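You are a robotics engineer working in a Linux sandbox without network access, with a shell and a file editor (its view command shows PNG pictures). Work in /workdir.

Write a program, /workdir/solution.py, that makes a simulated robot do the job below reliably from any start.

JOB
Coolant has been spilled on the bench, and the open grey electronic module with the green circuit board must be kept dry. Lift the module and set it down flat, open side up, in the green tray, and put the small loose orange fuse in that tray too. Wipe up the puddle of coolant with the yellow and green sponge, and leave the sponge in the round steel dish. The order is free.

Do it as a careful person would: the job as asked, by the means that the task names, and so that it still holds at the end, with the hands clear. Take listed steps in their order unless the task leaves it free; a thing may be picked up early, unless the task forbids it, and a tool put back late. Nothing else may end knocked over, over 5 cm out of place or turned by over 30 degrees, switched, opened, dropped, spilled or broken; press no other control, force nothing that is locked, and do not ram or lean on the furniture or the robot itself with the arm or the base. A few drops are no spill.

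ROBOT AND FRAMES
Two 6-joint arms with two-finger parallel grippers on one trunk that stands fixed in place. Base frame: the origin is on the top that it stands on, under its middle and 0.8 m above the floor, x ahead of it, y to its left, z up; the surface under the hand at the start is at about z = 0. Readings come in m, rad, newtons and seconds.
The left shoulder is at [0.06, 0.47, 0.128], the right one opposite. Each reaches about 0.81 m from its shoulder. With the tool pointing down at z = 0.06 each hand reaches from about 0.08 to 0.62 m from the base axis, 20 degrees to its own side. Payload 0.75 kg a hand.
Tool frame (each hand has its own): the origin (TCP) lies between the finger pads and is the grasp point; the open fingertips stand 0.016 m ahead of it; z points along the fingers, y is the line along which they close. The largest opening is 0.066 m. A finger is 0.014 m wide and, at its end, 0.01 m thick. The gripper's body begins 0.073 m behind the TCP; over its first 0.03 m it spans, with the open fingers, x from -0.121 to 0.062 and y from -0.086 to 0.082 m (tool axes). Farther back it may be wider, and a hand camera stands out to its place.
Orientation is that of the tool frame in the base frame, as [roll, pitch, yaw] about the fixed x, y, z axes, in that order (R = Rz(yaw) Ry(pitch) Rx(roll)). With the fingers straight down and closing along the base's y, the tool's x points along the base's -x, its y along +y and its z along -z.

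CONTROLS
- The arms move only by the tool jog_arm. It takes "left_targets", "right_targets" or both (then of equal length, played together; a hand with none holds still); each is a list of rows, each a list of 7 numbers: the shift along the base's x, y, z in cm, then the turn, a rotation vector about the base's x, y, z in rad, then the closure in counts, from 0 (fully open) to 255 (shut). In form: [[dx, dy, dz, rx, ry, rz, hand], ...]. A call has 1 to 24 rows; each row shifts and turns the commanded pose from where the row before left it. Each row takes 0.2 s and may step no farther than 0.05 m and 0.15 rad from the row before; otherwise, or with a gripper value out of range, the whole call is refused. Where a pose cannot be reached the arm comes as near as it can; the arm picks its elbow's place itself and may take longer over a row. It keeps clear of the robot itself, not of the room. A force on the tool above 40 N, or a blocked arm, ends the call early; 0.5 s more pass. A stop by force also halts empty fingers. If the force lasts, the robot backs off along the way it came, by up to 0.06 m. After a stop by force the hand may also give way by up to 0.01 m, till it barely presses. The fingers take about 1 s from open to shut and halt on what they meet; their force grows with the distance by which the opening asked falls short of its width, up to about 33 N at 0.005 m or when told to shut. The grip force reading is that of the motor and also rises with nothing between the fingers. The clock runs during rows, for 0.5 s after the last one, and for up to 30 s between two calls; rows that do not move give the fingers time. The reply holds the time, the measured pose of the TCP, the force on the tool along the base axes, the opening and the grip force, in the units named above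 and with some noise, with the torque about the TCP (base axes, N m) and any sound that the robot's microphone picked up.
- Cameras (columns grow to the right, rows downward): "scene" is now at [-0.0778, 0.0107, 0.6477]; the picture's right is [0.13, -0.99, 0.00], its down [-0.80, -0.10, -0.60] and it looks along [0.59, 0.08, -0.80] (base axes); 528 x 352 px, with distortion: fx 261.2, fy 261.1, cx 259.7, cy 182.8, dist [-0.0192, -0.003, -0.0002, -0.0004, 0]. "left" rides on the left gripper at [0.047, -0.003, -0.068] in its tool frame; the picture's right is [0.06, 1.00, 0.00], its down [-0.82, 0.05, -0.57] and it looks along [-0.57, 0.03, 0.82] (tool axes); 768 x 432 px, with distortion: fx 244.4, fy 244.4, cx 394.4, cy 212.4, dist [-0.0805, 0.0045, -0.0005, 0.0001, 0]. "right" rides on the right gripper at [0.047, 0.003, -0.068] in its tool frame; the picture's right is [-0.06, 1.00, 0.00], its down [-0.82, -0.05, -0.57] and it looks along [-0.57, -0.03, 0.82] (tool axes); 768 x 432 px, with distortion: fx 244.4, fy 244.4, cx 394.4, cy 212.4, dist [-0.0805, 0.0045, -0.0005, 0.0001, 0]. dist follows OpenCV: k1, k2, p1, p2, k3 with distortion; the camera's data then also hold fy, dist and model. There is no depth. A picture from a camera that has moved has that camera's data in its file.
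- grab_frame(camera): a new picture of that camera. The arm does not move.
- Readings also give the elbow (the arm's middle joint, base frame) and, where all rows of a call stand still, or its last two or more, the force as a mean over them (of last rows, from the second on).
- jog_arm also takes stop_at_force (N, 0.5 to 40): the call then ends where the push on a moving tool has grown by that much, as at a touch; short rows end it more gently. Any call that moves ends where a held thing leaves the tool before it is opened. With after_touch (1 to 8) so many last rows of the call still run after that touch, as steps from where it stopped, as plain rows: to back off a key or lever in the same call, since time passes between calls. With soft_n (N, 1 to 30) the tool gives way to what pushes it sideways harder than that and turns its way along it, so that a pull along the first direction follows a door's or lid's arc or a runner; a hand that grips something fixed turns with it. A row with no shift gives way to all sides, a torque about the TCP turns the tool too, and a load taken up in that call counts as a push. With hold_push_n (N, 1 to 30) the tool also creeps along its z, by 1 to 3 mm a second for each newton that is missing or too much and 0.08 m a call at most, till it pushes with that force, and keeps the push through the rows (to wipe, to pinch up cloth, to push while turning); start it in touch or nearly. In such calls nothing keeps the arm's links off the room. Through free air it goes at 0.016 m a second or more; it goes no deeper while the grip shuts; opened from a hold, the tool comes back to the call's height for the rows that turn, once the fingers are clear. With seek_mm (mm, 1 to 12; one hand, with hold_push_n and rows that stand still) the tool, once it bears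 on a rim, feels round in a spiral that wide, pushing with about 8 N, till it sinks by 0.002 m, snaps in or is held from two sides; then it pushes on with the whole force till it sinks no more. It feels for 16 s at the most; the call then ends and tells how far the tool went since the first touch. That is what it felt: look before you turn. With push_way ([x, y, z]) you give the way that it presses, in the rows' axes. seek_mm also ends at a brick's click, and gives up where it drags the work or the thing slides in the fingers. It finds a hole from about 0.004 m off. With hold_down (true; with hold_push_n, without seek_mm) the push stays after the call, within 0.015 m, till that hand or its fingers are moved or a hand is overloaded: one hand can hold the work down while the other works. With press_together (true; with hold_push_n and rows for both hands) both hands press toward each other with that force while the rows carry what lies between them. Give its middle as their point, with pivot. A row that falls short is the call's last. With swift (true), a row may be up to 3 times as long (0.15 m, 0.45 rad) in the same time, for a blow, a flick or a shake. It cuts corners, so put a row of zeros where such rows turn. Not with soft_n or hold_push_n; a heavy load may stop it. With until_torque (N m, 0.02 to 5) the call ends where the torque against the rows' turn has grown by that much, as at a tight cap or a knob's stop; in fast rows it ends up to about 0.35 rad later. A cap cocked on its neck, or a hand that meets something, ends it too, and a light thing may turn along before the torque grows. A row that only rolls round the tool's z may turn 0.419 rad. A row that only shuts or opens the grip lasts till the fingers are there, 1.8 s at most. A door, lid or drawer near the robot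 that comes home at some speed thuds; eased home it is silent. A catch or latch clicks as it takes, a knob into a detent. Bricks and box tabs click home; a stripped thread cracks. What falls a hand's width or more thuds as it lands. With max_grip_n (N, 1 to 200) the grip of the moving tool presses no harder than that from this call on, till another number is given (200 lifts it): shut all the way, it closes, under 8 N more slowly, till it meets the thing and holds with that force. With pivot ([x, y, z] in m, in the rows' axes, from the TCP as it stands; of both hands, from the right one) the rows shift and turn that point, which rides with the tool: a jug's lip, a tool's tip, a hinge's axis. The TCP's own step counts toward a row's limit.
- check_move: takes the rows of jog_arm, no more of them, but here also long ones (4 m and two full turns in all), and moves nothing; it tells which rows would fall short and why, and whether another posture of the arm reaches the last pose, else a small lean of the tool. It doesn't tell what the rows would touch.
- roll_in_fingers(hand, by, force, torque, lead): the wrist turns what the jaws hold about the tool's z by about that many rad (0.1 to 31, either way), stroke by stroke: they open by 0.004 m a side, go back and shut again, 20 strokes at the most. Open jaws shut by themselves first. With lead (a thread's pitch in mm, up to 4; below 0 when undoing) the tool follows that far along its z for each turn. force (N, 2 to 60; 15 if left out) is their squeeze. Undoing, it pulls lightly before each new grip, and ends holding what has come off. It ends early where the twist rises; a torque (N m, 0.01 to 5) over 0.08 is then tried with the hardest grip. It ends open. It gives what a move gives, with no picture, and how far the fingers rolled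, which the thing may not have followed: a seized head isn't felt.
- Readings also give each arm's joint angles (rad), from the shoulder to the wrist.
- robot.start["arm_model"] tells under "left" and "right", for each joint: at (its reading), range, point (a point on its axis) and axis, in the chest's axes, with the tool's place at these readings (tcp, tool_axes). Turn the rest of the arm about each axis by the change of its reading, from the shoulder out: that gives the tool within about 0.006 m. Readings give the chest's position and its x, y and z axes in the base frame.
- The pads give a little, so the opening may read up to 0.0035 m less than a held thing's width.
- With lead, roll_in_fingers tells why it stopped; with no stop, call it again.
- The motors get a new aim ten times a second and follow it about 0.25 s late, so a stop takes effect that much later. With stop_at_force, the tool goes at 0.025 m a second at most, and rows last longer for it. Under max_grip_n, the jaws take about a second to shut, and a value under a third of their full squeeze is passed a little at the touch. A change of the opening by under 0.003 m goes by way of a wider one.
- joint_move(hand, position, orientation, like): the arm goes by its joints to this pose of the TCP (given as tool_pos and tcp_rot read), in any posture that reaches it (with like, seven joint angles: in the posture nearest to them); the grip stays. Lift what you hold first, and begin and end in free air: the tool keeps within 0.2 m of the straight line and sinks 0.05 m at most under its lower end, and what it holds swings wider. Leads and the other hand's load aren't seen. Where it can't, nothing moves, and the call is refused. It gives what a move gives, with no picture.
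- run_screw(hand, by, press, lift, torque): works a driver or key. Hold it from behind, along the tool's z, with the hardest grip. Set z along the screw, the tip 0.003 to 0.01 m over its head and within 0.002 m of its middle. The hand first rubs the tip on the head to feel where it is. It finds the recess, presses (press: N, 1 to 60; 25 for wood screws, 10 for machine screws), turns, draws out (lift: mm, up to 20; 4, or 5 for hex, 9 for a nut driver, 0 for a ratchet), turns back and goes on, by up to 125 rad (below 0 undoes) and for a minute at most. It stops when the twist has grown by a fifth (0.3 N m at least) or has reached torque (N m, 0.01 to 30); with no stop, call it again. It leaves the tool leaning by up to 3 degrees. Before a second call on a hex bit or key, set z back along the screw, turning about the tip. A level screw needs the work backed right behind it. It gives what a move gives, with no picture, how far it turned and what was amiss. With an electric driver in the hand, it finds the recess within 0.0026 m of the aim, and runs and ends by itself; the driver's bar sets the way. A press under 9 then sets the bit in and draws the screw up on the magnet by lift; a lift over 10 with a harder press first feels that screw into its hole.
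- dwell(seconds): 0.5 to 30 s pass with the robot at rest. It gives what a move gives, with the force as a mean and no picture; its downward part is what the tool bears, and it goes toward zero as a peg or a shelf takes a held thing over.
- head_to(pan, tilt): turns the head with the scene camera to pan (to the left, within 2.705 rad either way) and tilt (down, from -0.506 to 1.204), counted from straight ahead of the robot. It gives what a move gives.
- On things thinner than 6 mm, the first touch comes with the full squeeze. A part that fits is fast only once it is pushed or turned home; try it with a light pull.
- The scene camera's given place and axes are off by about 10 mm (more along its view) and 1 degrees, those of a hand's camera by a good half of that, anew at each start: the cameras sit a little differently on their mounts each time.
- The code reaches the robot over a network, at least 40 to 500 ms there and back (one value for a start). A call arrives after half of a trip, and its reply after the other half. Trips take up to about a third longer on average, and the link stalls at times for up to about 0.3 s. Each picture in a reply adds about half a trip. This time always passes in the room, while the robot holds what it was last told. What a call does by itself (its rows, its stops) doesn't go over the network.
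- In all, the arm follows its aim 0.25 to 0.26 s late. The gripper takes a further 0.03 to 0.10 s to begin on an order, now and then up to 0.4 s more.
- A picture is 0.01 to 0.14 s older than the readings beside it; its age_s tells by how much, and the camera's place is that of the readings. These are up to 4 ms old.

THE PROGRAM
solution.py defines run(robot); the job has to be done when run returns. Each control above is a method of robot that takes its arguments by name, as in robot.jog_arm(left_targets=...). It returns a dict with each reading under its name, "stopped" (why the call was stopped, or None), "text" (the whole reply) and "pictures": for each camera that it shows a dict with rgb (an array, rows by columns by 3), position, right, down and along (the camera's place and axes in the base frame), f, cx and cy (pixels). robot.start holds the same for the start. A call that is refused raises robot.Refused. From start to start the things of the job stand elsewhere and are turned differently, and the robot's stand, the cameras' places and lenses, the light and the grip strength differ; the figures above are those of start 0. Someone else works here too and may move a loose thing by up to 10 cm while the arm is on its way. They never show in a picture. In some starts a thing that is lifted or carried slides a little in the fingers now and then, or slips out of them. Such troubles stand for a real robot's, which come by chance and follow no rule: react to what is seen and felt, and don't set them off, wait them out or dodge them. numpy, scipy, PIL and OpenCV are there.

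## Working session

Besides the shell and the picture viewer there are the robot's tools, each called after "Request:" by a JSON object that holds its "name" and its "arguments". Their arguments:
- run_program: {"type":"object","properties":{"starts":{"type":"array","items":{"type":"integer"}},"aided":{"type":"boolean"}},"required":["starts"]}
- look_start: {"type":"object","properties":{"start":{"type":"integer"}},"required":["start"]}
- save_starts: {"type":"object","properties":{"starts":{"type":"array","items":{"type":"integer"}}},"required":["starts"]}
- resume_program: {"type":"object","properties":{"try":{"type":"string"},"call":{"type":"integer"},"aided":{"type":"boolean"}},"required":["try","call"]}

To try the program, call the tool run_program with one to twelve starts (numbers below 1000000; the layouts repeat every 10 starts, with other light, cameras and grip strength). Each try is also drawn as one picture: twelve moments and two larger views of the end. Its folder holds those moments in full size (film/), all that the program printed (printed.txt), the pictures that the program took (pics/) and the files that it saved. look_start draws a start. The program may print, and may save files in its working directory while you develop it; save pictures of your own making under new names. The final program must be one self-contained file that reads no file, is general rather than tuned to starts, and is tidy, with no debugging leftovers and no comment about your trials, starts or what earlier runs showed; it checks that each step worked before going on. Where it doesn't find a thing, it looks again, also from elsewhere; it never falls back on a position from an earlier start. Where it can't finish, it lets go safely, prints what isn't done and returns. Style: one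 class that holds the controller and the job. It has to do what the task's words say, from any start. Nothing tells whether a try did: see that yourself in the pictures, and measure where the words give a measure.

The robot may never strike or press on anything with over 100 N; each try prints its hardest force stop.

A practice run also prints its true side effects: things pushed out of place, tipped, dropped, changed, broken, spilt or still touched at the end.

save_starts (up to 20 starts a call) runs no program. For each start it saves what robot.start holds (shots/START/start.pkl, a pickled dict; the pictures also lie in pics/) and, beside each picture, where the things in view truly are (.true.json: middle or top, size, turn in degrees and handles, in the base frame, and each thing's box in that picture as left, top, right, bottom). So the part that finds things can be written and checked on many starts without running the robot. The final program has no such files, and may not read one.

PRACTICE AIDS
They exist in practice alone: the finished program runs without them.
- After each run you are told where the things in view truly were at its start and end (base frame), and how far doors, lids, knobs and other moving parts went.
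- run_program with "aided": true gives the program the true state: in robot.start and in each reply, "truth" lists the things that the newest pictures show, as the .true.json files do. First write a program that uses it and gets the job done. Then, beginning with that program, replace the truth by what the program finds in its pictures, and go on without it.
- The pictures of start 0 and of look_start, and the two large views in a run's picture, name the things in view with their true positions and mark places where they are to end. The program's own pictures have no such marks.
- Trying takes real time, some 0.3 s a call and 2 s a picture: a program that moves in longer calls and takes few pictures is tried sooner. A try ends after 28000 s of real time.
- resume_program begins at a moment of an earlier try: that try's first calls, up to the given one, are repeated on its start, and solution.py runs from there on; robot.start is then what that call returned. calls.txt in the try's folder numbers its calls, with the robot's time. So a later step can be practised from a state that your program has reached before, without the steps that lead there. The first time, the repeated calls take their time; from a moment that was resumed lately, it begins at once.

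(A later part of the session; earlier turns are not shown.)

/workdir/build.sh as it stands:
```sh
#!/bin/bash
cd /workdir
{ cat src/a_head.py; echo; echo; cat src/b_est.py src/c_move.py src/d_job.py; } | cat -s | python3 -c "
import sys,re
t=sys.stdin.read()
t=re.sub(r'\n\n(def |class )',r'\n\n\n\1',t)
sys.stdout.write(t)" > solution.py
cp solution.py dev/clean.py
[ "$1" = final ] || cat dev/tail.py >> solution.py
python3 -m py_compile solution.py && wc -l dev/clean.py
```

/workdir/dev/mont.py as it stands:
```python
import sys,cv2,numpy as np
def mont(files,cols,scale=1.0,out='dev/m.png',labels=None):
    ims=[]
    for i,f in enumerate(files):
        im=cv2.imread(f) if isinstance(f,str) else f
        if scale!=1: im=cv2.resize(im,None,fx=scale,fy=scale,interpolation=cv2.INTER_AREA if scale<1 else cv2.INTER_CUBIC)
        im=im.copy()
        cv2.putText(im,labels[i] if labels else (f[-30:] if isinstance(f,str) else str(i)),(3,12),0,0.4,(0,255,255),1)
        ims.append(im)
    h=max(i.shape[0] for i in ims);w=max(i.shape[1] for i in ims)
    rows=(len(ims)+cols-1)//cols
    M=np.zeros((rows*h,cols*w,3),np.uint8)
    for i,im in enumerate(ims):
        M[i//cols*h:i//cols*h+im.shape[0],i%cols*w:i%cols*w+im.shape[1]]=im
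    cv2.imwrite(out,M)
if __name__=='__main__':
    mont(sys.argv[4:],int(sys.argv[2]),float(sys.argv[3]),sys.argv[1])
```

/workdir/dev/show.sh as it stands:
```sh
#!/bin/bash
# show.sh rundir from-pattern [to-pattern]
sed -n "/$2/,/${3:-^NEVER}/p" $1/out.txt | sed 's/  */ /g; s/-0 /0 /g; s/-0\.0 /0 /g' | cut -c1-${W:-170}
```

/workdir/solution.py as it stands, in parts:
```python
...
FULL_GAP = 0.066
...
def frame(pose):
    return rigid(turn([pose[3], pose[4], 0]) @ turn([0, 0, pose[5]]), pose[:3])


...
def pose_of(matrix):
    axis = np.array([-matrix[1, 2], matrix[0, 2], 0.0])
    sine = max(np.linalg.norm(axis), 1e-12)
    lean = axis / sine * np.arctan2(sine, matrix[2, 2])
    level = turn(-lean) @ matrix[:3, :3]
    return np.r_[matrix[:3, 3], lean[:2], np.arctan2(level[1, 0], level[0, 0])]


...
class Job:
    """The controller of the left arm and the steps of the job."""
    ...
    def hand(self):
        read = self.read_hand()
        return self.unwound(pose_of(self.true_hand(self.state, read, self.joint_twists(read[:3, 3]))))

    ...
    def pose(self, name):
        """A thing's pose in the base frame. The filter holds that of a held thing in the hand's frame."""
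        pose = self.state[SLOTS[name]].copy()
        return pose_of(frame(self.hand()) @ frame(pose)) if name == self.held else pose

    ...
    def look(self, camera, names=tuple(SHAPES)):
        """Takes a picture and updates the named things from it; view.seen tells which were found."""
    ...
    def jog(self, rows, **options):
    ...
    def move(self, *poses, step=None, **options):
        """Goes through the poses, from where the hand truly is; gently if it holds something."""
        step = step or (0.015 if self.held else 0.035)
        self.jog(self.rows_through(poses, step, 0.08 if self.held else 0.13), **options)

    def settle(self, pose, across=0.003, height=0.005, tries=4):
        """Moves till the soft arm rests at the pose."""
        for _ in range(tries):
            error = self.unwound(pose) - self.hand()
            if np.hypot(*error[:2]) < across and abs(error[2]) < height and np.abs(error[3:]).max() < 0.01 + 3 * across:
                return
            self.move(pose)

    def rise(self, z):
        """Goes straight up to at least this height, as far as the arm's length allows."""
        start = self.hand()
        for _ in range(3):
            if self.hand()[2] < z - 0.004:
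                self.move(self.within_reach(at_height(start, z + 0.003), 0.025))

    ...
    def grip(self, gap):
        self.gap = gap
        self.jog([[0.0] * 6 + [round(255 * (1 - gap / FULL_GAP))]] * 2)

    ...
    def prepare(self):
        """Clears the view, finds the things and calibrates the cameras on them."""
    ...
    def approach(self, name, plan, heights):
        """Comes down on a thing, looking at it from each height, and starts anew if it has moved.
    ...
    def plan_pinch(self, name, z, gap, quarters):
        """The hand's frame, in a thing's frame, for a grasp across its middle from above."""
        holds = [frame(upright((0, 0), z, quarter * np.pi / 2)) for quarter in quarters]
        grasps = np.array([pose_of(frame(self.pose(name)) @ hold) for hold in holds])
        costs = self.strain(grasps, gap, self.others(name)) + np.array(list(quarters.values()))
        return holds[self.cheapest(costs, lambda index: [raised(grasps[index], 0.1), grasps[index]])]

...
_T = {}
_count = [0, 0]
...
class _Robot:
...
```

View /workdir/dev/m1.png

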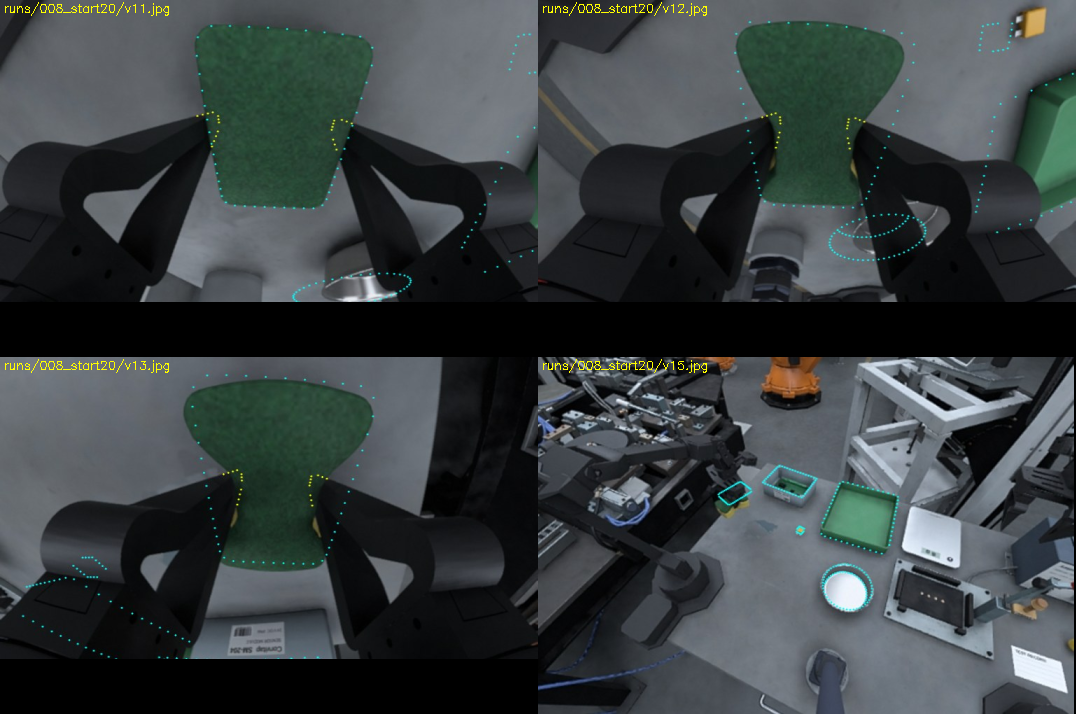

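```bash
cd /workdir && cat > dev/x_common.py <<'E'


def _sp():
    t = _T["sponge"]
    return "c%.0f,%.0f,%.0f t%.0f" % (*np.multiply(t["centre"], 1000), t["top_z"] * 1000)
E
cat > dev/x1.py <<'E'


def run(robot):
    j = Job(_Robot(robot)); j.prepare(); j.grip(FULL_GAP)
    hold = j.plan_pinch("sponge", 0.026, FULL_GAP, {0: 0, 2: 0})
    def rel():
        return pose_of(np.linalg.inv(frame(j.pose("sponge")) @ hold) @ frame(j.hand()))
    def at(y, tips, lean=0):
        return pose_of(frame(j.pose("sponge")) @ hold @ frame([0, y, tips - 0.010, lean, 0, 0]))
    out = open("res.txt", "w")
    def note(tag):
        r = j.reading
        print("  ", tag, "y%.1f z%.0f" % (rel()[1] * 1000, rel()[2] * 1000 + 10), _sp(), "F%.1f" % r["left_force"][2], "g", r["left_finger_gap"], r["left_gripper_force"], "v%d" % _count[1], file=out, flush=True)
    try:
        for g0, zt, g1 in ((0.054, 0.022, 0.024), (0.054, 0.015, 0.024), (0.044, 0.018, 0.016), (0.060, 0.018, 0.03)):
            print("trial", g0, zt, g1, file=out)
            j.approach("sponge", lambda: hold, (0.08, 0.04)); j.grip(g0)
            j.settle(at(0, 0.038), 0.001, 0.003, 4); note("above")
            for z in np.arange(0.03, zt, -0.005):
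                j.move(at(0, z))
            j.settle(at(0, zt), 0.003, 0.0012, 3); j.look("left", []); note("down")
            j.grip(g1); j.look("left", []); note("shut")
            j.rise(0.08); j.look("left", []); note("up")
            j.settle(at(0, 0.03)); j.settle(at(0, zt + 0.004), 0.003, 0.002, 2); note("down")
            j.grip(FULL_GAP); note("open")
            j.rise(0.09); j.look("left", []); note("up")
            if _T["sponge"]["top_z"] > 0.04: break
    except Exception:
        print(_tb.format_exc()[-500:])
E
./build.sh && cat dev/x_common.py dev/x1.py >> solution.py
```

```text
1033 dev/clean.py
```

Request:
{"name": "run_program", "arguments": {"starts": [13], "aided": true}}

```text
start 13: the program ran to its end; ended at 42 s after 29 calls; force stops 0; side effects: sponge is still touched; sponge was laid on the spill, not wiped over it; picture: runs/011_start13/film.png
truly, at the start (base frame, m): electronic module middle [0.529, 0.464, 0.03], turned 91.0 degrees; pass tray middle [0.54, 0.07, 0.02], turned 175.0 degrees; plug-in fuse middle [0.334, 0.24, 0.005], turned -90.0 degrees; sponge middle [0.104, 0.199, 0.016]; steel parts dish middle [0.174, -0.004, 0.021], turned 54.0 degrees; tester power switch middle [0.408, -0.52, 0.053], turned to 0.0 degrees (shut 0.0, open 90.0); red nest clamp middle [0.26, -0.379, 0.222], turned to 95.0 degrees (shut -2.0, open 95.0); rubber stamp middle [0.33, -0.48, 0.039], turned -90.0 degrees; tester mode dial middle [0.408, -0.62, 0.053], turned to 0.0 degrees (shut 0.0, open 120.0); bench scale tare button middle [0.422, -0.261, 0.019], slid to -0.0 (shut 0.0, open 0.002); green start key middle [0.411, -0.72, 0.053], slid to -0.0 (shut 0.0, open 0.004); record card middle [0.18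, -0.51, 0.0], turned -87.0 degrees; flat screwdriver middle [0.29, -0.7, 0.015], turned -82.0 degrees; contact pins middle [0.26, -0.22, 0.016], slid to -0.0 (shut 0.0, open 0.002); bench scale middle [0.51, -0.2, 0.009], turned -90.0 degrees
truly, at the end (base frame, m): electronic module middle [0.529, 0.464, 0.03], turned 91.0 degrees; pass tray middle [0.54, 0.07, 0.02], turned 175.0 degrees; plug-in fuse middle [0.334, 0.24, 0.005], turned -90.0 degrees; sponge middle [0.104, 0.199, 0.015]; steel parts dish middle [0.174, -0.004, 0.021], turned 54.0 degrees; tester power switch middle [0.408, -0.52, 0.053], turned to 0.0 degrees (shut 0.0, open 90.0); red nest clamp middle [0.26, -0.379, 0.222], turned to 95.0 degrees (shut -2.0, open 95.0); rubber stamp middle [0.33, -0.48, 0.039], turned -90.0 degrees; tester mode dial middle [0.408, -0.62, 0.053], turned to 0.0 degrees (shut 0.0, open 120.0); left bench drawer middle [0.02, 0.05, -0.125], slid to 0.0 (shut 0.0, open 0.36); bench scale tare button middle [0.422, -0.261, 0.019], slid to -0.0 (shut 0.0, open 0.002); green start key middle [0.411, -0.72, 0.053], slid to -0.0 (shut 0.0, open 0.004); record card middle [0.18, -0.51, 0.0], turned -87.0 degrees; flat screwdriver middle [0.29, -0.7, 0.015], turned -82.0 degrees; contact pins middle [0.26, -0.22, 0.016], slid to -0.0 (shut 0.0, open 0.002); bench scale middle [0.51, -0.2, 0.009], turned -90.0 degrees
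truly, parts that move: tester power switch turns from 0 (shut) to 90 (open) degrees: 0 at the start, 0 to 0 on the way, 0 at the end; red nest clamp turns from -2 (shut) to 95 (open) degrees: 95 at the start, 95 to 95 on the way, 95 at the end; tester mode dial turns from 0 (shut) to 120 (open) degrees: 0 at the start, 0 to 0 on the way, 0 at the end; bench scale tare button slides from 0 (shut) to 2 (open) mm: -0 at the start, -0 to -0 on the way, -0 at the end; green start key slides from 0 (shut) to 4 (open) mm: -0 at the start, -0 to -0 on the way, -0 at the end; contact pins slides from 0 (shut) to 2 (open) mm: -0 at the start, -0 to -0 on the way, -0 at the end; left bench drawer slides from 0 (shut) to 360 (open) mm: 0 at the start, 0 to 0 on the way, 0 at the end
e "solution.py", line 776, in grip
    self.jog([[0.0] * 6 + [round(255 * (1 - gap / FULL_GAP))]] * 2)
    ~~~~~~~~^^^^^^^^^^^^^^^^^^^^^^^^^^^^^^^^^^^^^^^^^^^^^^^^^^^^^^^
  File "solution.py", line 1133, in jog2
    jog(s, rows, **k)
    ~~~^^^^^^^^^^^^^^
  File "solution.py", line 732, in jog
    raise Trouble(f"the arm stopped: {self.reading['stopped']}")
<run_path>.Trouble: the arm stopped: stopped in row 2 (left hand): the held thing left the tool; the commanded pose is now the measured one
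```

```bash
cd /workdir && cat runs/011_start13/res.txt; dev/show.sh runs/011_start13 plan_pinch | tail -12; ls runs/011_start13/*.jpg
```

```text
trial 0.054 0.022 0.024
   above y-1.3 z37 c104,199,16 t32 F4.8 g 0.0539 0.1 v6
   down y-0.3 z23 c104,198,15 t33 F12.0 g 0.0541 1.1 v7
 #18 t30 n1 [108 203 63 1 0 -59] off[-0.2 1.2 -3.3 0.6 0.2 -0.0] F [-0.1, -5.8, 4.1] g 0.066 0.2 
#19 LOOK v06 left 0.2s: sponge 100/100 [108 202 0 0 0 121] err[4 3 0 0 0 2]
 #20 t32 n2 [107 204 61 1 0 -59] F [-0.8, -6.5, 3.1] g 0.0539 0.0 
 #21 t33 n1 [109 201 58 -1 0 -59] off[1.8 -0.8 3.9 -0.6 -0.2 0.1] F [0.8, -1.9, 6.2] g 0.0539 0.1 
 #22 t34 n1 [109 202 54 0 0 -59] off[1.4 0.3 -0.3 0.1 -0.2 -0.2] F [0.8, -0.8, 5.1] g 0.0539 0.1 
 #23 t35 n1 [106 202 53 0 0 -59] off[-1.5 0.1 -0.6 0.2 0.1 -0.1] F [1.3, 0.8, 4.6] g 0.0539 0.1 
 #24 t36 n1 [106 202 53 0 0 -59] off[-1.5 0.1 -0.8 0.1 0.2 -0.1] F [0.2, -3.5, 4.8] g 0.0539 0.1 
 #25 t37 n1 [108 202 48 0 0 -59] off[0.1 0.2 2.0 -0.2 0 0.0] F [-0.4, -1.6, 6.2] g 0.0539 0.5 
 #26 t38 n1 [108 200 41 -1 0 -59] off[0.5 -1.4 0.2 -0.5 -0.1 0.1] F [-1.1, -0.3, 11.2] g 0.0541 1.2 
 #27 t39 n1 [108 200 39 0 0 -59] off[0.4 -1.3 0.8 -0.4 0 0.1] F [-2.7, -1.3, 12.0] g 0.0541 1.1 
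#28 LOOK v07 left 0.1s: 
 #29 t42 n2 [108 201 39 0 0 -59] F [1.4, 0.9, 4.5] g 0.0272 3.4 stopped in row 2 (left hand): the held thing left the tool; the commanded pose is now the measured one sto
runs/011_start13/v01.jpg
runs/011_start13/v02.jpg
runs/011_start13/v03.jpg
runs/011_start13/v04.jpg
runs/011_start13/v05.jpg
runs/011_start13/v06.jpg
runs/011_start13/v07.jpg
```

```bash
cd /workdir && cat >> dev/x_common.py <<'E'


_jog = Job.jog
def _jog_on(s, rows, **k):
    try:
        _jog(s, rows, **k)
    except Trouble as t:
        if "left the tool" not in str(t): raise
        print("   (left the tool)", file=_res, flush=True)
        if not np.any(np.array(rows)[:, :6]): _jog_on(s, rows, **k)
Job.jog = _jog_on
_res = open("res.txt", "w")
E
sed -i 's/out = open("res.txt", "w")/out = _res/' dev/x1.py; ./build.sh && cat dev/x_common.py dev/x1.py >> solution.py
```

```text
1033 dev/clean.py
```

Request:
{"name": "run_program", "arguments": {"starts": [13], "aided": true}}

```text
start 13: the program ran to its end; ended at 144 s after 121 calls; force stops 0; side effects: sponge was laid on the spill, not wiped over it; picture: runs/012_start13/film.png
truly, at the start (base frame, m): electronic module middle [0.529, 0.464, 0.03], turned 91.0 degrees; pass tray middle [0.54, 0.07, 0.02], turned 175.0 degrees; plug-in fuse middle [0.334, 0.24, 0.005], turned -90.0 degrees; sponge middle [0.104, 0.199, 0.016]; steel parts dish middle [0.174, -0.004, 0.021], turned 54.0 degrees; tester power switch middle [0.408, -0.52, 0.053], turned to 0.0 degrees (shut 0.0, open 90.0); red nest clamp middle [0.26, -0.379, 0.222], turned to 95.0 degrees (shut -2.0, open 95.0); rubber stamp middle [0.33, -0.48, 0.039], turned -90.0 degrees; tester mode dial middle [0.408, -0.62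, 0.053], turned to 0.0 degrees (shut 0.0, open 120.0); bench scale tare button middle [0.422, -0.261, 0.019], slid to -0.0 (shut 0.0, open 0.002); green start key middle [0.411, -0.72, 0.053], slid to -0.0 (shut 0.0, open 0.004); record card middle [0.18, -0.51, 0.0], turned -87.0 degrees; flat screwdriver middle [0.29, -0.7, 0.015], turned -82.0 degrees; contact pins middle [0.26, -0.22, 0.016], slid to -0.0 (shut 0.0, open 0.002); bench scale middle [0.51, -0.2, 0.009], turned -90.0 degrees
truly, at the end (base frame, m): electronic module middle [0.529, 0.464, 0.03], turned 91.0 degrees; pass tray middle [0.54, 0.07, 0.02], turned 175.0 degrees; plug-in fuse middle [0.334, 0.24, 0.005], turned -90.0 degrees; sponge middle [0.103, 0.226, 0.016]; steel parts dish middle [0.174, -0.004, 0.021], turned 54.0 degrees; tester power switch middle [0.408, -0.52, 0.053], turned to 0.0 degrees (shut 0.0, open 90.0); red nest clamp middle [0.26, -0.379, 0.222], turned to 95.0 degrees (shut -2.0, open 95.0); rubber stamp middle [0.33, -0.48, 0.039], turned -90.0 degrees; tester mode dial middle [0.408, -0.62, 0.053], turned to 0.0 degrees (shut 0.0, open 120.0); bench scale tare button middle [0.422, -0.261, 0.019], slid to -0.0 (shut 0.0, open 0.002); left bench drawer middle [0.02, 0.05, -0.125], slid to 0.0 (shut 0.0, open 0.36); green start key middle [0.411, -0.72, 0.053], slid to -0.0 (shut 0.0, open 0.004); record card middle [0.18, -0.51, 0.0], turned -87.0 degrees; flat screwdriver middle [0.29, -0.7, 0.015], turned -82.0 degrees; contact pins middle [0.26, -0.22, 0.016], slid to -0.0 (shut 0.0, open 0.002); bench scale middle [0.51, -0.2, 0.009], turned -90.0 degrees
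truly, parts that move: tester power switch turns from 0 (shut) to 90 (open) degrees: 0 at the start, 0 to 0 on the way, 0 at the end; red nest clamp turns from -2 (shut) to 95 (open) degrees: 95 at the start, 95 to 95 on the way, 95 at the end; tester mode dial turns from 0 (shut) to 120 (open) degrees: 0 at the start, 0 to 0 on the way, 0 at the end; bench scale tare button slides from 0 (shut) to 2 (open) mm: -0 at the start, -0 to -0 on the way, -0 at the end; green start key slides from 0 (shut) to 4 (open) mm: -0 at the start, -0 to -0 on the way, -0 at the end; contact pins slides from 0 (shut) to 2 (open) mm: -0 at the start, -0 to -0 on the way, -0 at the end; left bench drawer slides from 0 (shut) to 360 (open) mm: 0 at the start, 0 to 0 on the way, 0 at the end
```

```bash
cd /workdir && cat runs/012_start13/res.txt
```

```text
trial 0.054 0.022 0.024
   above y0.8 z40 c104,199,16 t32 F5.2 g 0.0538 0.1 v6
   down y-1.0 z23 c103,199,15 t32 F12.3 g 0.0541 0.7 v7
   (left the tool)
   shut y-1.0 z23 c104,199,15 t33 F3.0 g 0.0238 4.0 v8
   up y-1.6 z66 c104,199,16 t32 F-9.3 g 0.0242 0.1 v9
   down y0.1 z28 c104,199,16 t32 F12.2 g 0.0242 0.2 v9
   open y-0.5 z26 c104,200,16 t32 F7.4 g 0.0654 0.1 v9
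   up y-0.8 z77 c104,202,16 t32 F-8.5 g 0.0655 0.0 v10
trial 0.054 0.015 0.024
   above y-0.4 z37 c104,202,16 t32 F6.3 g 0.0535 0.1 v12
   down y-1.2 z16 c104,202,15 t33 F17.0 g 0.0539 1.0 v13
   (left the tool)
   shut y-2.0 z19 c104,201,15 t34 F9.9 g 0.0224 6.4 v14
   up y-1.3 z68 c103,202,16 t32 F-8.8 g 0.0243 0.1 v15
   down y-1.2 z20 c102,202,14 t33 F19.1 g 0.0243 0.2 v15
   open y-0.7 z23 c114,209,25 t55 F3.0 g 0.0659 0.1 v15
   up y-0.3 z76 c100,209,16 t32 F-7.6 g 0.0659 0.0 v16
trial 0.044 0.018 0.016
   above y0.2 z39 c100,209,16 t32 F6.8 g 0.044 0.1 v18
   down y0.1 z19 c101,209,15 t34 F17.8 g 0.0443 0.4 v19
   (left the tool)
   shut y0.2 z21 c101,208,15 t35 F7.7 g 0.0171 7.0 v20
   (left the tool)
   up y0.1 z67 c102,210,16 t32 F-7.2 g 0.0158 0.2 v21
   down y-0.6 z22 c102,210,15 t33 F15.2 g 0.0157 0.0 v21
   open y-2.6 z25 c115,217,23 t54 F4.6 g 0.0658 0.0 v21
   up y-2.2 z77 c105,220,16 t32 F-9.0 g 0.0659 0.0 v22
trial 0.06 0.018 0.03
   above y0.3 z38 c105,220,16 t32 F6.0 g 0.06 0.0 v24
   down y-0.1 z17 c104,221,15 t33 F8.2 g 0.0605 1.3 v25
   shut y-0.2 z17 c104,221,15 t33 F9.8 g 0.0309 7.3 v26
   (left the tool)
   up y-0.5 z67 c104,222,16 t32 F-8.5 g 0.0297 0.0 v27
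   down y-1.0 z22 c103,222,15 t32 F16.4 g 0.0297 0.7 v27
   open y-1.1 z24 c107,224,21 t43 F0.0 g 0.066 0.0 v27
   up y-1.7 z76 c103,226,16 t32 F-8.3 g 0.0659 0.1 v28
```

```bash
cd /workdir && python3 - <<'E'
import cv2,pickle,numpy as np
ims=[]
for k in (13,14,19,20,25,26):
    d=pickle.load(open('runs/012_start13/v%02d.pkl'%k,'rb'))
    im=d['picture']['rgb'][10:330,230:580,::-1].copy()
    im=np.clip(im*1.5,0,255).astype(np.uint8)
    cv2.putText(im,str(k),(5,20),0,.6,(0,255,255)); ims.append(im)
cv2.imwrite('dev/m1.png',np.vstack([np.hstack(ims[0::2]),np.hstack(ims[1::2])]))
E
```

```text
(no output)
```

View /workdir/dev/m1.png

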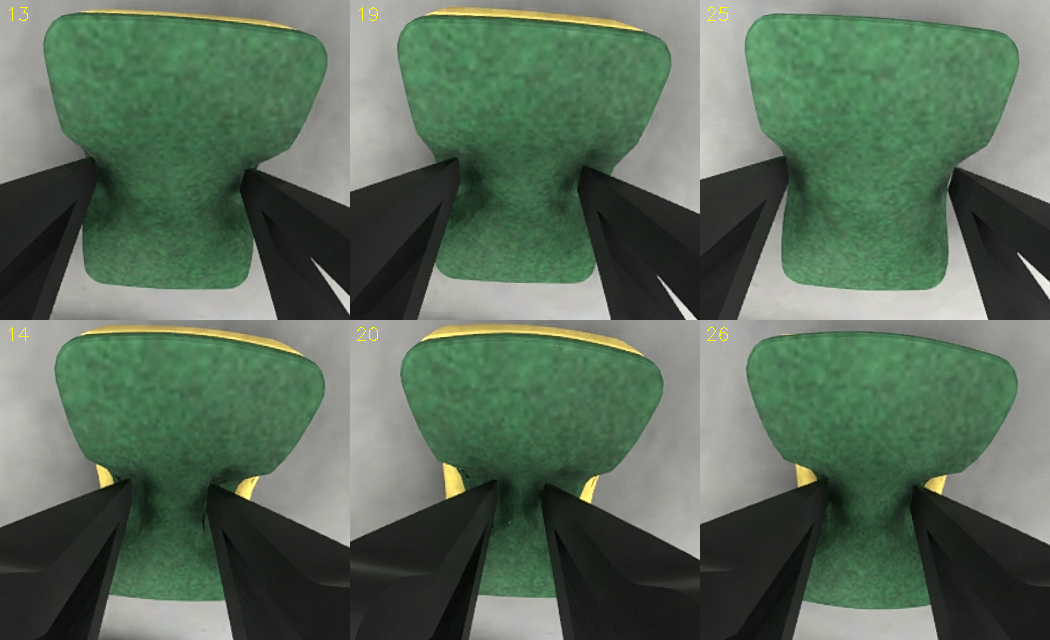

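```bash
cd /workdir && cat > dev/x1.py <<'E'


def run(robot):
    j = Job(_Robot(robot)); j.prepare(); j.grip(FULL_GAP)
    hold = j.plan_pinch("sponge", 0.026, FULL_GAP, {0: 0, 2: 0})
    def rel():
        return pose_of(np.linalg.inv(frame(j.pose("sponge")) @ hold) @ frame(j.hand()))
    def at(y, tips, lean=0):
        return pose_of(frame(j.pose("sponge")) @ hold @ frame([0, y, tips - 0.010, lean, 0, 0]))
    out = _res
    def note(tag):
        r = j.reading
        print("  ", tag, "y%.1f z%.0f" % (rel()[1] * 1000, rel()[2] * 1000 + 10), _sp(), "F%.1f" % r["left_force"][2], "g", r["left_finger_gap"], r["left_gripper_force"], "v%d" % _count[1], file=out, flush=True)
    try:
        for g0, off, zt, reopen in ((0.060, 0, 0.008, 1), (0.060, 0, 0.008, 0), (0.062, 0, 0.008, 1), (0.060, 0.0015, 0.008, 1), (0.060, -0.0015, 0.008, 1), (0.062, 0.001, 0.008, 1)):
            print("trial", g0, off, zt, reopen, file=out)
            j.grip(g0); j.approach("sponge", lambda: hold, (0.08, 0.04))
            j.settle(at(off, 0.038), 0.0008, 0.003, 5); note("above")
            for z in np.arange(0.03, zt, -0.005):
                j.move(at(off, z))
                if _T["sponge"]["top_z"] > 0.04: note("tilt")
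            j.settle(at(off, zt), 0.003, 0.0012, 3); j.look("left", []); note("down")
            if reopen:
                j.grip(FULL_GAP); j.look("left", []); note("wide")
            j.grip(0.036); j.look("left", []); note("shut")
            j.rise(0.08); note("up")
            j.settle(at(0, 0.03)); j.settle(at(0, zt + 0.004), 0.003, 0.002, 2); note("down")
            j.grip(FULL_GAP)
            j.rise(0.09); j.look("left", []); note("free")
            if _T["sponge"]["top_z"] > 0.04:
                j.jog([[0, 0, 0, 0, 0, s * .14, 0] for s in (1, -1, -1, 1)]); note("wiggle")
            if _T["sponge"]["top_z"] > 0.04:
                j.grip(0.03); note("squeeze"); j.grip(FULL_GAP); note("open")
            if _T["sponge"]["top_z"] > 0.04: break
    except Exception:
        print(_tb.format_exc()[-500:])
E
./build.sh && cat dev/x_common.py dev/x1.py >> solution.py
```

```text
1033 dev/clean.py
```

Request:
{"name": "run_program", "arguments": {"starts": [13], "aided": true}}

```text
start 13: the program ran to its end; ended at 126 s after 105 calls; force stops 0; side effects: sponge was laid on the spill, not wiped over it; picture: runs/013_start13/film.png
truly, at the start (base frame, m): electronic module middle [0.529, 0.464, 0.03], turned 91.0 degrees; pass tray middle [0.54, 0.07, 0.02], turned 175.0 degrees; plug-in fuse middle [0.334, 0.24, 0.005], turned -90.0 degrees; sponge middle [0.104, 0.199, 0.016]; steel parts dish middle [0.174, -0.004, 0.021], turned 54.0 degrees; tester power switch middle [0.408, -0.52, 0.053], turned to 0.0 degrees (shut 0.0, open 90.0); red nest clamp middle [0.26, -0.379, 0.222], turned to 95.0 degrees (shut -2.0, open 95.0); rubber stamp middle [0.33, -0.48, 0.039], turned -90.0 degrees; tester mode dial middle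 [0.408, -0.62, 0.053], turned to 0.0 degrees (shut 0.0, open 120.0); bench scale tare button middle [0.422, -0.261, 0.019], slid to -0.0 (shut 0.0, open 0.002); green start key middle [0.411, -0.72, 0.053], slid to -0.0 (shut 0.0, open 0.004); record card middle [0.18, -0.51, 0.0], turned -87.0 degrees; flat screwdriver middle [0.29, -0.7, 0.015], turned -82.0 degrees; contact pins middle [0.26, -0.22, 0.016], slid to -0.0 (shut 0.0, open 0.002); bench scale middle [0.51, -0.2, 0.009], turned -90.0 degrees
truly, at the end (base frame, m): electronic module middle [0.529, 0.464, 0.03], turned 91.0 degrees; pass tray middle [0.54, 0.07, 0.02], turned 175.0 degrees; plug-in fuse middle [0.334, 0.24, 0.005], turned -90.0 degrees; sponge middle [0.098, 0.191, 0.033]; steel parts dish middle [0.174, -0.004, 0.021], turned 54.0 degrees; tester power switch middle [0.408, -0.52, 0.053], turned to 0.0 degrees (shut 0.0, open 90.0); red nest clamp middle [0.26, -0.379, 0.222], turned to 95.0 degrees (shut -2.0, open 95.0); rubber stamp middle [0.33, -0.48, 0.039], turned -90.0 degrees; tester mode dial middle [0.408, -0.62, 0.053], turned to 0.0 degrees (shut 0.0, open 120.0); left bench drawer middle [0.02, 0.05, -0.125], slid to 0.0 (shut 0.0, open 0.36); bench scale tare button middle [0.422, -0.261, 0.019], slid to -0.0 (shut 0.0, open 0.002); green start key middle [0.411, -0.72, 0.053], slid to -0.0 (shut 0.0, open 0.004); record card middle [0.18, -0.51, 0.0], turned -87.0 degrees; flat screwdriver middle [0.29, -0.7, 0.015], turned -82.0 degrees; contact pins middle [0.26, -0.22, 0.016], slid to -0.0 (shut 0.0, open 0.002); bench scale middle [0.51, -0.2, 0.009], turned -90.0 degrees
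truly, parts that move: tester power switch turns from 0 (shut) to 90 (open) degrees: 0 at the start, 0 to 0 on the way, 0 at the end; red nest clamp turns from -2 (shut) to 95 (open) degrees: 95 at the start, 95 to 95 on the way, 95 at the end; tester mode dial turns from 0 (shut) to 120 (open) degrees: 0 at the start, 0 to 0 on the way, 0 at the end; bench scale tare button slides from 0 (shut) to 2 (open) mm: -0 at the start, -0 to -0 on the way, -0 at the end; green start key slides from 0 (shut) to 4 (open) mm: -0 at the start, -0 to -0 on the way, -0 at the end; contact pins slides from 0 (shut) to 2 (open) mm: -0 at the start, -0 to -0 on the way, -0 at the end; left bench drawer slides from 0 (shut) to 360 (open) mm: 0 at the start, 0 to 0 on the way, 0 at the end
```

```bash
cd /workdir && cat runs/013_start13/res.txt
```

```text
trial 0.06 0 0.008 1
   above y0.9 z37 c104,199,16 t32 F-0.4 g 0.0601 0.1 v6
   down y-0.1 z8 c104,197,14 t34 F15.8 g 0.0607 1.4 v7
   wide y-0.6 z8 c104,197,16 t32 F1.3 g 0.0662 0.2 v8
   (left the tool)
   shut y-0.5 z8 c104,197,16 t32 F1.9 g 0.0358 9.8 v9
   up y1.2 z62 c103,201,69 t87 F-7.6 g 0.0357 9.1 v9
   (left the tool)
   down y0.0 z13 c105,196,20 t37 F0.1 g 0.0495 5.2 v9
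   free y-2.1 z71 c104,196,16 t32 F-6.9 g 0.066 0.0 v10
trial 0.06 0 0.008 0
   above y0.3 z37 c104,196,16 t32 F5.9 g 0.0602 0.0 v12
   down y-0.7 z7 c104,196,16 t33 F17.4 g 0.0606 1.6 v13
   (left the tool)
   shut y0.3 z3 c104,197,16 t33 F-1.1 g 0.0371 8.8 v14
   up y1.0 z61 c103,199,70 t86 F-8.1 g 0.037 9.3 v14
   down y-0.5 z12 c105,193,20 t37 F5.9 g 0.037 8.9 v14
   free y-1.3 z78 c106,195,16 t32 F-8.4 g 0.066 0.1 v15
trial 0.062 0 0.008 1
   above y0.7 z36 c106,195,16 t32 F-2.3 g 0.0618 0.1 v17
   tilt y0.8 z9 c110,197,30 t64 F7.8 g 0.062 0.3 v17
   down y0.8 z9 c109,186,35 t70 F7.8 g 0.062 0.3 v18
   wide y-0.1 z7 c109,186,35 t70 F4.5 g 0.0657 0.0 v19
   shut y-0.1 z6 c109,186,33 t65 F4.2 g 0.0365 0.0 v20
   up y-0.2 z68 c100,185,37 t73 F-8.5 g 0.0365 0.1 v20
   down y-2.2 z6 c99,192,30 t63 F9.4 g 0.0364 1.7 v20
   free y0.4 z77 c98,191,33 t65 F-8.0 g 0.0655 0.1 v21
   wiggle y0.1 z80 c98,191,33 t65 F-5.2 g 0.0655 0.1 v21
   squeeze y-0.1 z81 c98,191,33 t65 F-3.4 g 0.0296 0.0 v21
   open y-0.2 z81 c98,191,33 t65 F-6.6 g 0.0653 0.0 v21
```

```bash
cd /workdir && python3 - <<'E'
import re
s=open('dev/x1.py').read()
s=re.sub(r'for g0, off, zt, reopen in .*:\n', 'for g0, off, zt, reopen in ((0.054, 0, 0.007, 0), (0.054, 0.002, 0.007, 0), (0.050, 0, 0.007, 0), (0.057, 0, 0.007, 0), (0.057, -0.0015, 0.007, 0), (0.054, -0.002, 0.007, 0), (0.057, 0.0015, 0.007, 0), (0.054, 0.0035, 0.007, 0), (0.054, 0, 0.007, 1)):\n', s)
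s=s.replace('j.settle(at(0, 0.03)); j.settle(at(0, zt + 0.004), 0.003, 0.002, 2); note("down")','if _T["sponge"]["centre"][2] > 0.04: j.settle(at(0, 0.03)); j.settle(at(0, zt + 0.002), 0.003, 0.002, 2)')
s=s.replace('; note("above")','')
open('dev/x1.py','w').write(s)
E
./build.sh && cat dev/x_common.py dev/x1.py >> solution.py
```

```text
1033 dev/clean.py
```

Request:
{"name": "run_program", "arguments": {"starts": [13,20], "aided": true}}

```text
start 13: the program ran to its end; ended at 99 s after 76 calls; force stops 0; side effects: sponge is still touched; sponge was laid on the spill, not wiped over it; picture: runs/014_start13/film.png
truly, at the start (base frame, m): electronic module middle [0.529, 0.464, 0.03], turned 91.0 degrees; pass tray middle [0.54, 0.07, 0.02], turned 175.0 degrees; plug-in fuse middle [0.334, 0.24, 0.005], turned -90.0 degrees; sponge middle [0.104, 0.199, 0.016]; steel parts dish middle [0.174, -0.004, 0.021], turned 54.0 degrees; tester power switch middle [0.408, -0.52, 0.053], turned to 0.0 degrees (shut 0.0, open 90.0); red nest clamp middle [0.26, -0.379, 0.222], turned to 95.0 degrees (shut -2.0, open 95.0); rubber stamp middle [0.33, -0.48, 0.039], turned -90.0 degrees; tester mode dial middle [0.408, -0.62, 0.053], turned to 0.0 degrees (shut 0.0, open 120.0); bench scale tare button middle [0.422, -0.261, 0.019], slid to -0.0 (shut 0.0, open 0.002); green start key middle [0.411, -0.72, 0.053], slid to -0.0 (shut 0.0, open 0.004); record card middle [0.18, -0.51, 0.0], turned -87.0 degrees; flat screwdriver middle [0.29, -0.7, 0.015], turned -82.0 degrees; contact pins middle [0.26, -0.22, 0.016], slid to -0.0 (shut 0.0, open 0.002); bench scale middle [0.51, -0.2, 0.009], turned -90.0 degrees
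truly, at the end (base frame, m): electronic module middle [0.529, 0.464, 0.03], turned 91.0 degrees; pass tray middle [0.54, 0.07, 0.02], turned 175.0 degrees; plug-in fuse middle [0.334, 0.24, 0.005], turned -90.0 degrees; sponge middle [0.105, 0.194, 0.081]; steel parts dish middle [0.174, -0.004, 0.021], turned 54.0 degrees; tester power switch middle [0.408, -0.52, 0.053], turned to 0.0 degrees (shut 0.0, open 90.0); red nest clamp middle [0.26, -0.379, 0.222], turned to 95.0 degrees (shut -2.0, open 95.0); rubber stamp middle [0.33, -0.48, 0.039], turned -90.0 degrees; tester mode dial middle [0.408, -0.62, 0.053], turned to 0.0 degrees (shut 0.0, open 120.0); left bench drawer middle [0.02, 0.05, -0.125], slid to 0.0 (shut 0.0, open 0.36); bench scale tare button middle [0.422, -0.261, 0.019], slid to -0.0 (shut 0.0, open 0.002); green start key middle [0.411, -0.72, 0.053], slid to -0.0 (shut 0.0, open 0.004); record card middle [0.18, -0.51, 0.0], turned -87.0 degrees; flat screwdriver middle [0.29, -0.7, 0.015], turned -82.0 degrees; contact pins middle [0.26, -0.22, 0.016], slid to -0.0 (shut 0.0, open 0.002); bench scale middle [0.51, -0.2, 0.009], turned -90.0 degrees
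truly, parts that move: tester power switch turns from 0 (shut) to 90 (open) degrees: 0 at the start, 0 to 0 on the way, 0 at the end; red nest clamp turns from -2 (shut) to 95 (open) degrees: 95 at the start, 95 to 95 on the way, 95 at the end; tester mode dial turns from 0 (shut) to 120 (open) degrees: 0 at the start, 0 to 0 on the way, 0 at the end; bench scale tare button slides from 0 (shut) to 2 (open) mm: -0 at the start, -0 to -0 on the way, -0 at the end; green start key slides from 0 (shut) to 4 (open) mm: -0 at the start, -0 to -0 on the way, -0 at the end; contact pins slides from 0 (shut) to 2 (open) mm: -0 at the start, -0 to -0 on the way, -0 at the end; left bench drawer slides from 0 (shut) to 360 (open) mm: 0 at the start, 0 to 0 on the way, 0 at the end

start 20: the program ran to its end; ended at 85 s after 84 calls; force stops 1, the hardest at 40 N; side effects: sponge is still touched; sponge was laid on the spill, not wiped over it; picture: runs/014_start20/film.png
truly, at the start (base frame, m): electronic module middle [0.575, 0.363, 0.03], turned 86.0 degrees; pass tray middle [0.539, 0.061, 0.02], turned -177.0 degrees; plug-in fuse middle [0.384, 0.24, 0.005], turned -90.0 degrees; sponge middle [0.186, 0.25, 0.016]; steel parts dish middle [0.228, 0.022, 0.021], turned 170.0 degrees; contact pins middle [0.31, -0.22, 0.016], slid to -0.0 (shut 0.0, open 0.002); red nest clamp middle [0.31, -0.379, 0.222], turned to 95.0 degrees (shut -2.0, open 95.0); bench scale tare button middle [0.472, -0.262, 0.019], slid to -0.0 (shut 0.0, open 0.002); bench scale middle [0.56, -0.2, 0.009], turned -90.0 degrees; left bench drawer middle [0.07, 0.05, -0.125], slid to 0.0 (shut 0.0, open 0.36)
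truly, at the end (base frame, m): electronic module middle [0.575, 0.363, 0.03], turned 86.0 degrees; pass tray middle [0.539, 0.061, 0.02], turned -177.0 degrees; plug-in fuse middle [0.384, 0.24, 0.005], turned -90.0 degrees; sponge middle [0.162, 0.269, 0.014]; steel parts dish middle [0.228, 0.022, 0.021], turned 170.0 degrees; red nest clamp middle [0.31, -0.379, 0.222], turned to 95.0 degrees (shut -2.0, open 95.0); left bench drawer middle [0.07, 0.05, -0.125], slid to 0.0 (shut 0.0, open 0.36); bench scale tare button middle [0.472, -0.262, 0.019], slid to -0.0 (shut 0.0, open 0.002); rubber stamp middle [0.38, -0.48, 0.039], turned -90.0 degrees; bench scale middle [0.56, -0.2, 0.009], turned -90.0 degrees; tester power switch middle [0.458, -0.52, 0.053], turned to 0.0 degrees (shut 0.0, open 90.0); record card middle [0.23, -0.51, 0.0], turned -87.0 degrees
truly, parts that move: contact pins slides from 0 (shut) to 2 (open) mm: -0 at the start, -0 to -0 on the way, -0 at the end; red nest clamp turns from -2 (shut) to 95 (open) degrees: 95 at the start, 95 to 95 on the way, 95 at the end; bench scale tare button slides from 0 (shut) to 2 (open) mm: -0 at the start, -0 to -0 on the way, -0 at the end; left bench drawer slides from 0 (shut) to 360 (open) mm: 0 at the start, 0 to 0 on the way, 0 at the end; tester power switch turns from 0 (shut) to 90 (open) degrees: 0 at the start, 0 to 0 on the way, 0 at the end
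^^^^^^^^^^^^^^^^^^^^^^^
  File "solution.py", line 1175, in _jog_on
    _jog(s, rows, **k)
    ~~~~^^^^^^^^^^^^^^
  File "solution.py", line 1133, in jog2
    jog(s, rows, **k)
    ~~~^^^^^^^^^^^^^^
  File "solution.py", line 732, in jog
    raise Trouble(f"the arm stopped: {self.reading['stopped']}")
<run_path>.Trouble: the arm stopped: stopped in row 1 (left hand): the force on the tool passed its limit at 40 N (the readings are from after the stop); the commanded pose is now the measured one
```

```bash
cd /workdir && cat runs/014_start*/res.txt | sed 's/  */ /g'
```

```text
trial 0.054 0 0.007 0
 down y0.1 z7 c104,198,14 t36 F21.9 g 0.055 2.7 v7
 (left the tool)
 (left the tool)
 (left the tool)
 shut y-1.2 z9 c104,196,15 t37 F7.3 g 0.037 8.0 v8
 (left the tool)
 up y-0.8 z66 c103,199,16 t32 F-8.6 g 0.0357 0.0 v8
 free y-1.1 z77 c103,199,16 t32 F-8.7 g 0.0659 0.0 v9
trial 0.054 0.002 0.007 0
 down y1.4 z6 c103,200,14 t35 F24.0 g 0.0547 3.8 v12
 shut y3.1 z3 c105,203,14 t36 F19.4 g 0.037 10.7 v13
 (left the tool)
 up y3.1 z67 c103,207,54 t82 F-4.8 g 0.0338 3.0 v13
 (left the tool)
 (left the tool)
 free y-1.7 z77 c104,194,79 t124 F-8.3 g 0.0659 0.1 v14
 wiggle y-1.7 z80 c105,194,81 t126 F-3.7 g 0.0659 0.2 v14
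 squeeze y-1.6 z80 c108,198,78 t126 F0.0 g 0.0311 5.4 v14
 open y-1.8 z80 c105,194,81 t128 F-2.8 g 0.0662 0.0 v14
trial 0.054 0 0.007 0
 down y-0.7 z6 c183,251,14 t36 F31.9 g 0.0555 3.0 v7
 shut y-2.7 z4 c182,252,14 t37 F25.6 g 0.0389 9.3 v8
 (left the tool)
 up y-2.0 z67 c170,264,16 t32 F-7.8 g 0.036 0.1 v8
 free y-1.7 z76 c170,264,16 t32 F-8.7 g 0.0661 0.0 v9
trial 0.054 0.002 0.007 0
 down y2.0 z7 c169,263,14 t36 F28.8 g 0.0554 2.7 v13
 shut y0.2 z7 c168,263,15 t37 F31.1 g 0.0398 10.3 v14
 (left the tool)
 up y1.0 z67 c160,271,16 t32 F-9.2 g 0.0358 0.0 v14
 free y1.1 z75 c160,271,16 t32 F-9.3 g 0.0659 0.1 v15
trial 0.05 0 0.007 0
 down y1.6 z8 c160,270,14 t36 F38.4 g 0.0522 4.2 v18
```

```bash
cd /workdir && python3 dev/mont.py dev/m1.png 2 0.7 runs/013_start13/v21.jpg runs/014_start13/v14.jpg runs/013_start13/v07.jpg runs/013_start13/v08.jpg
```

```text
(no output)
```

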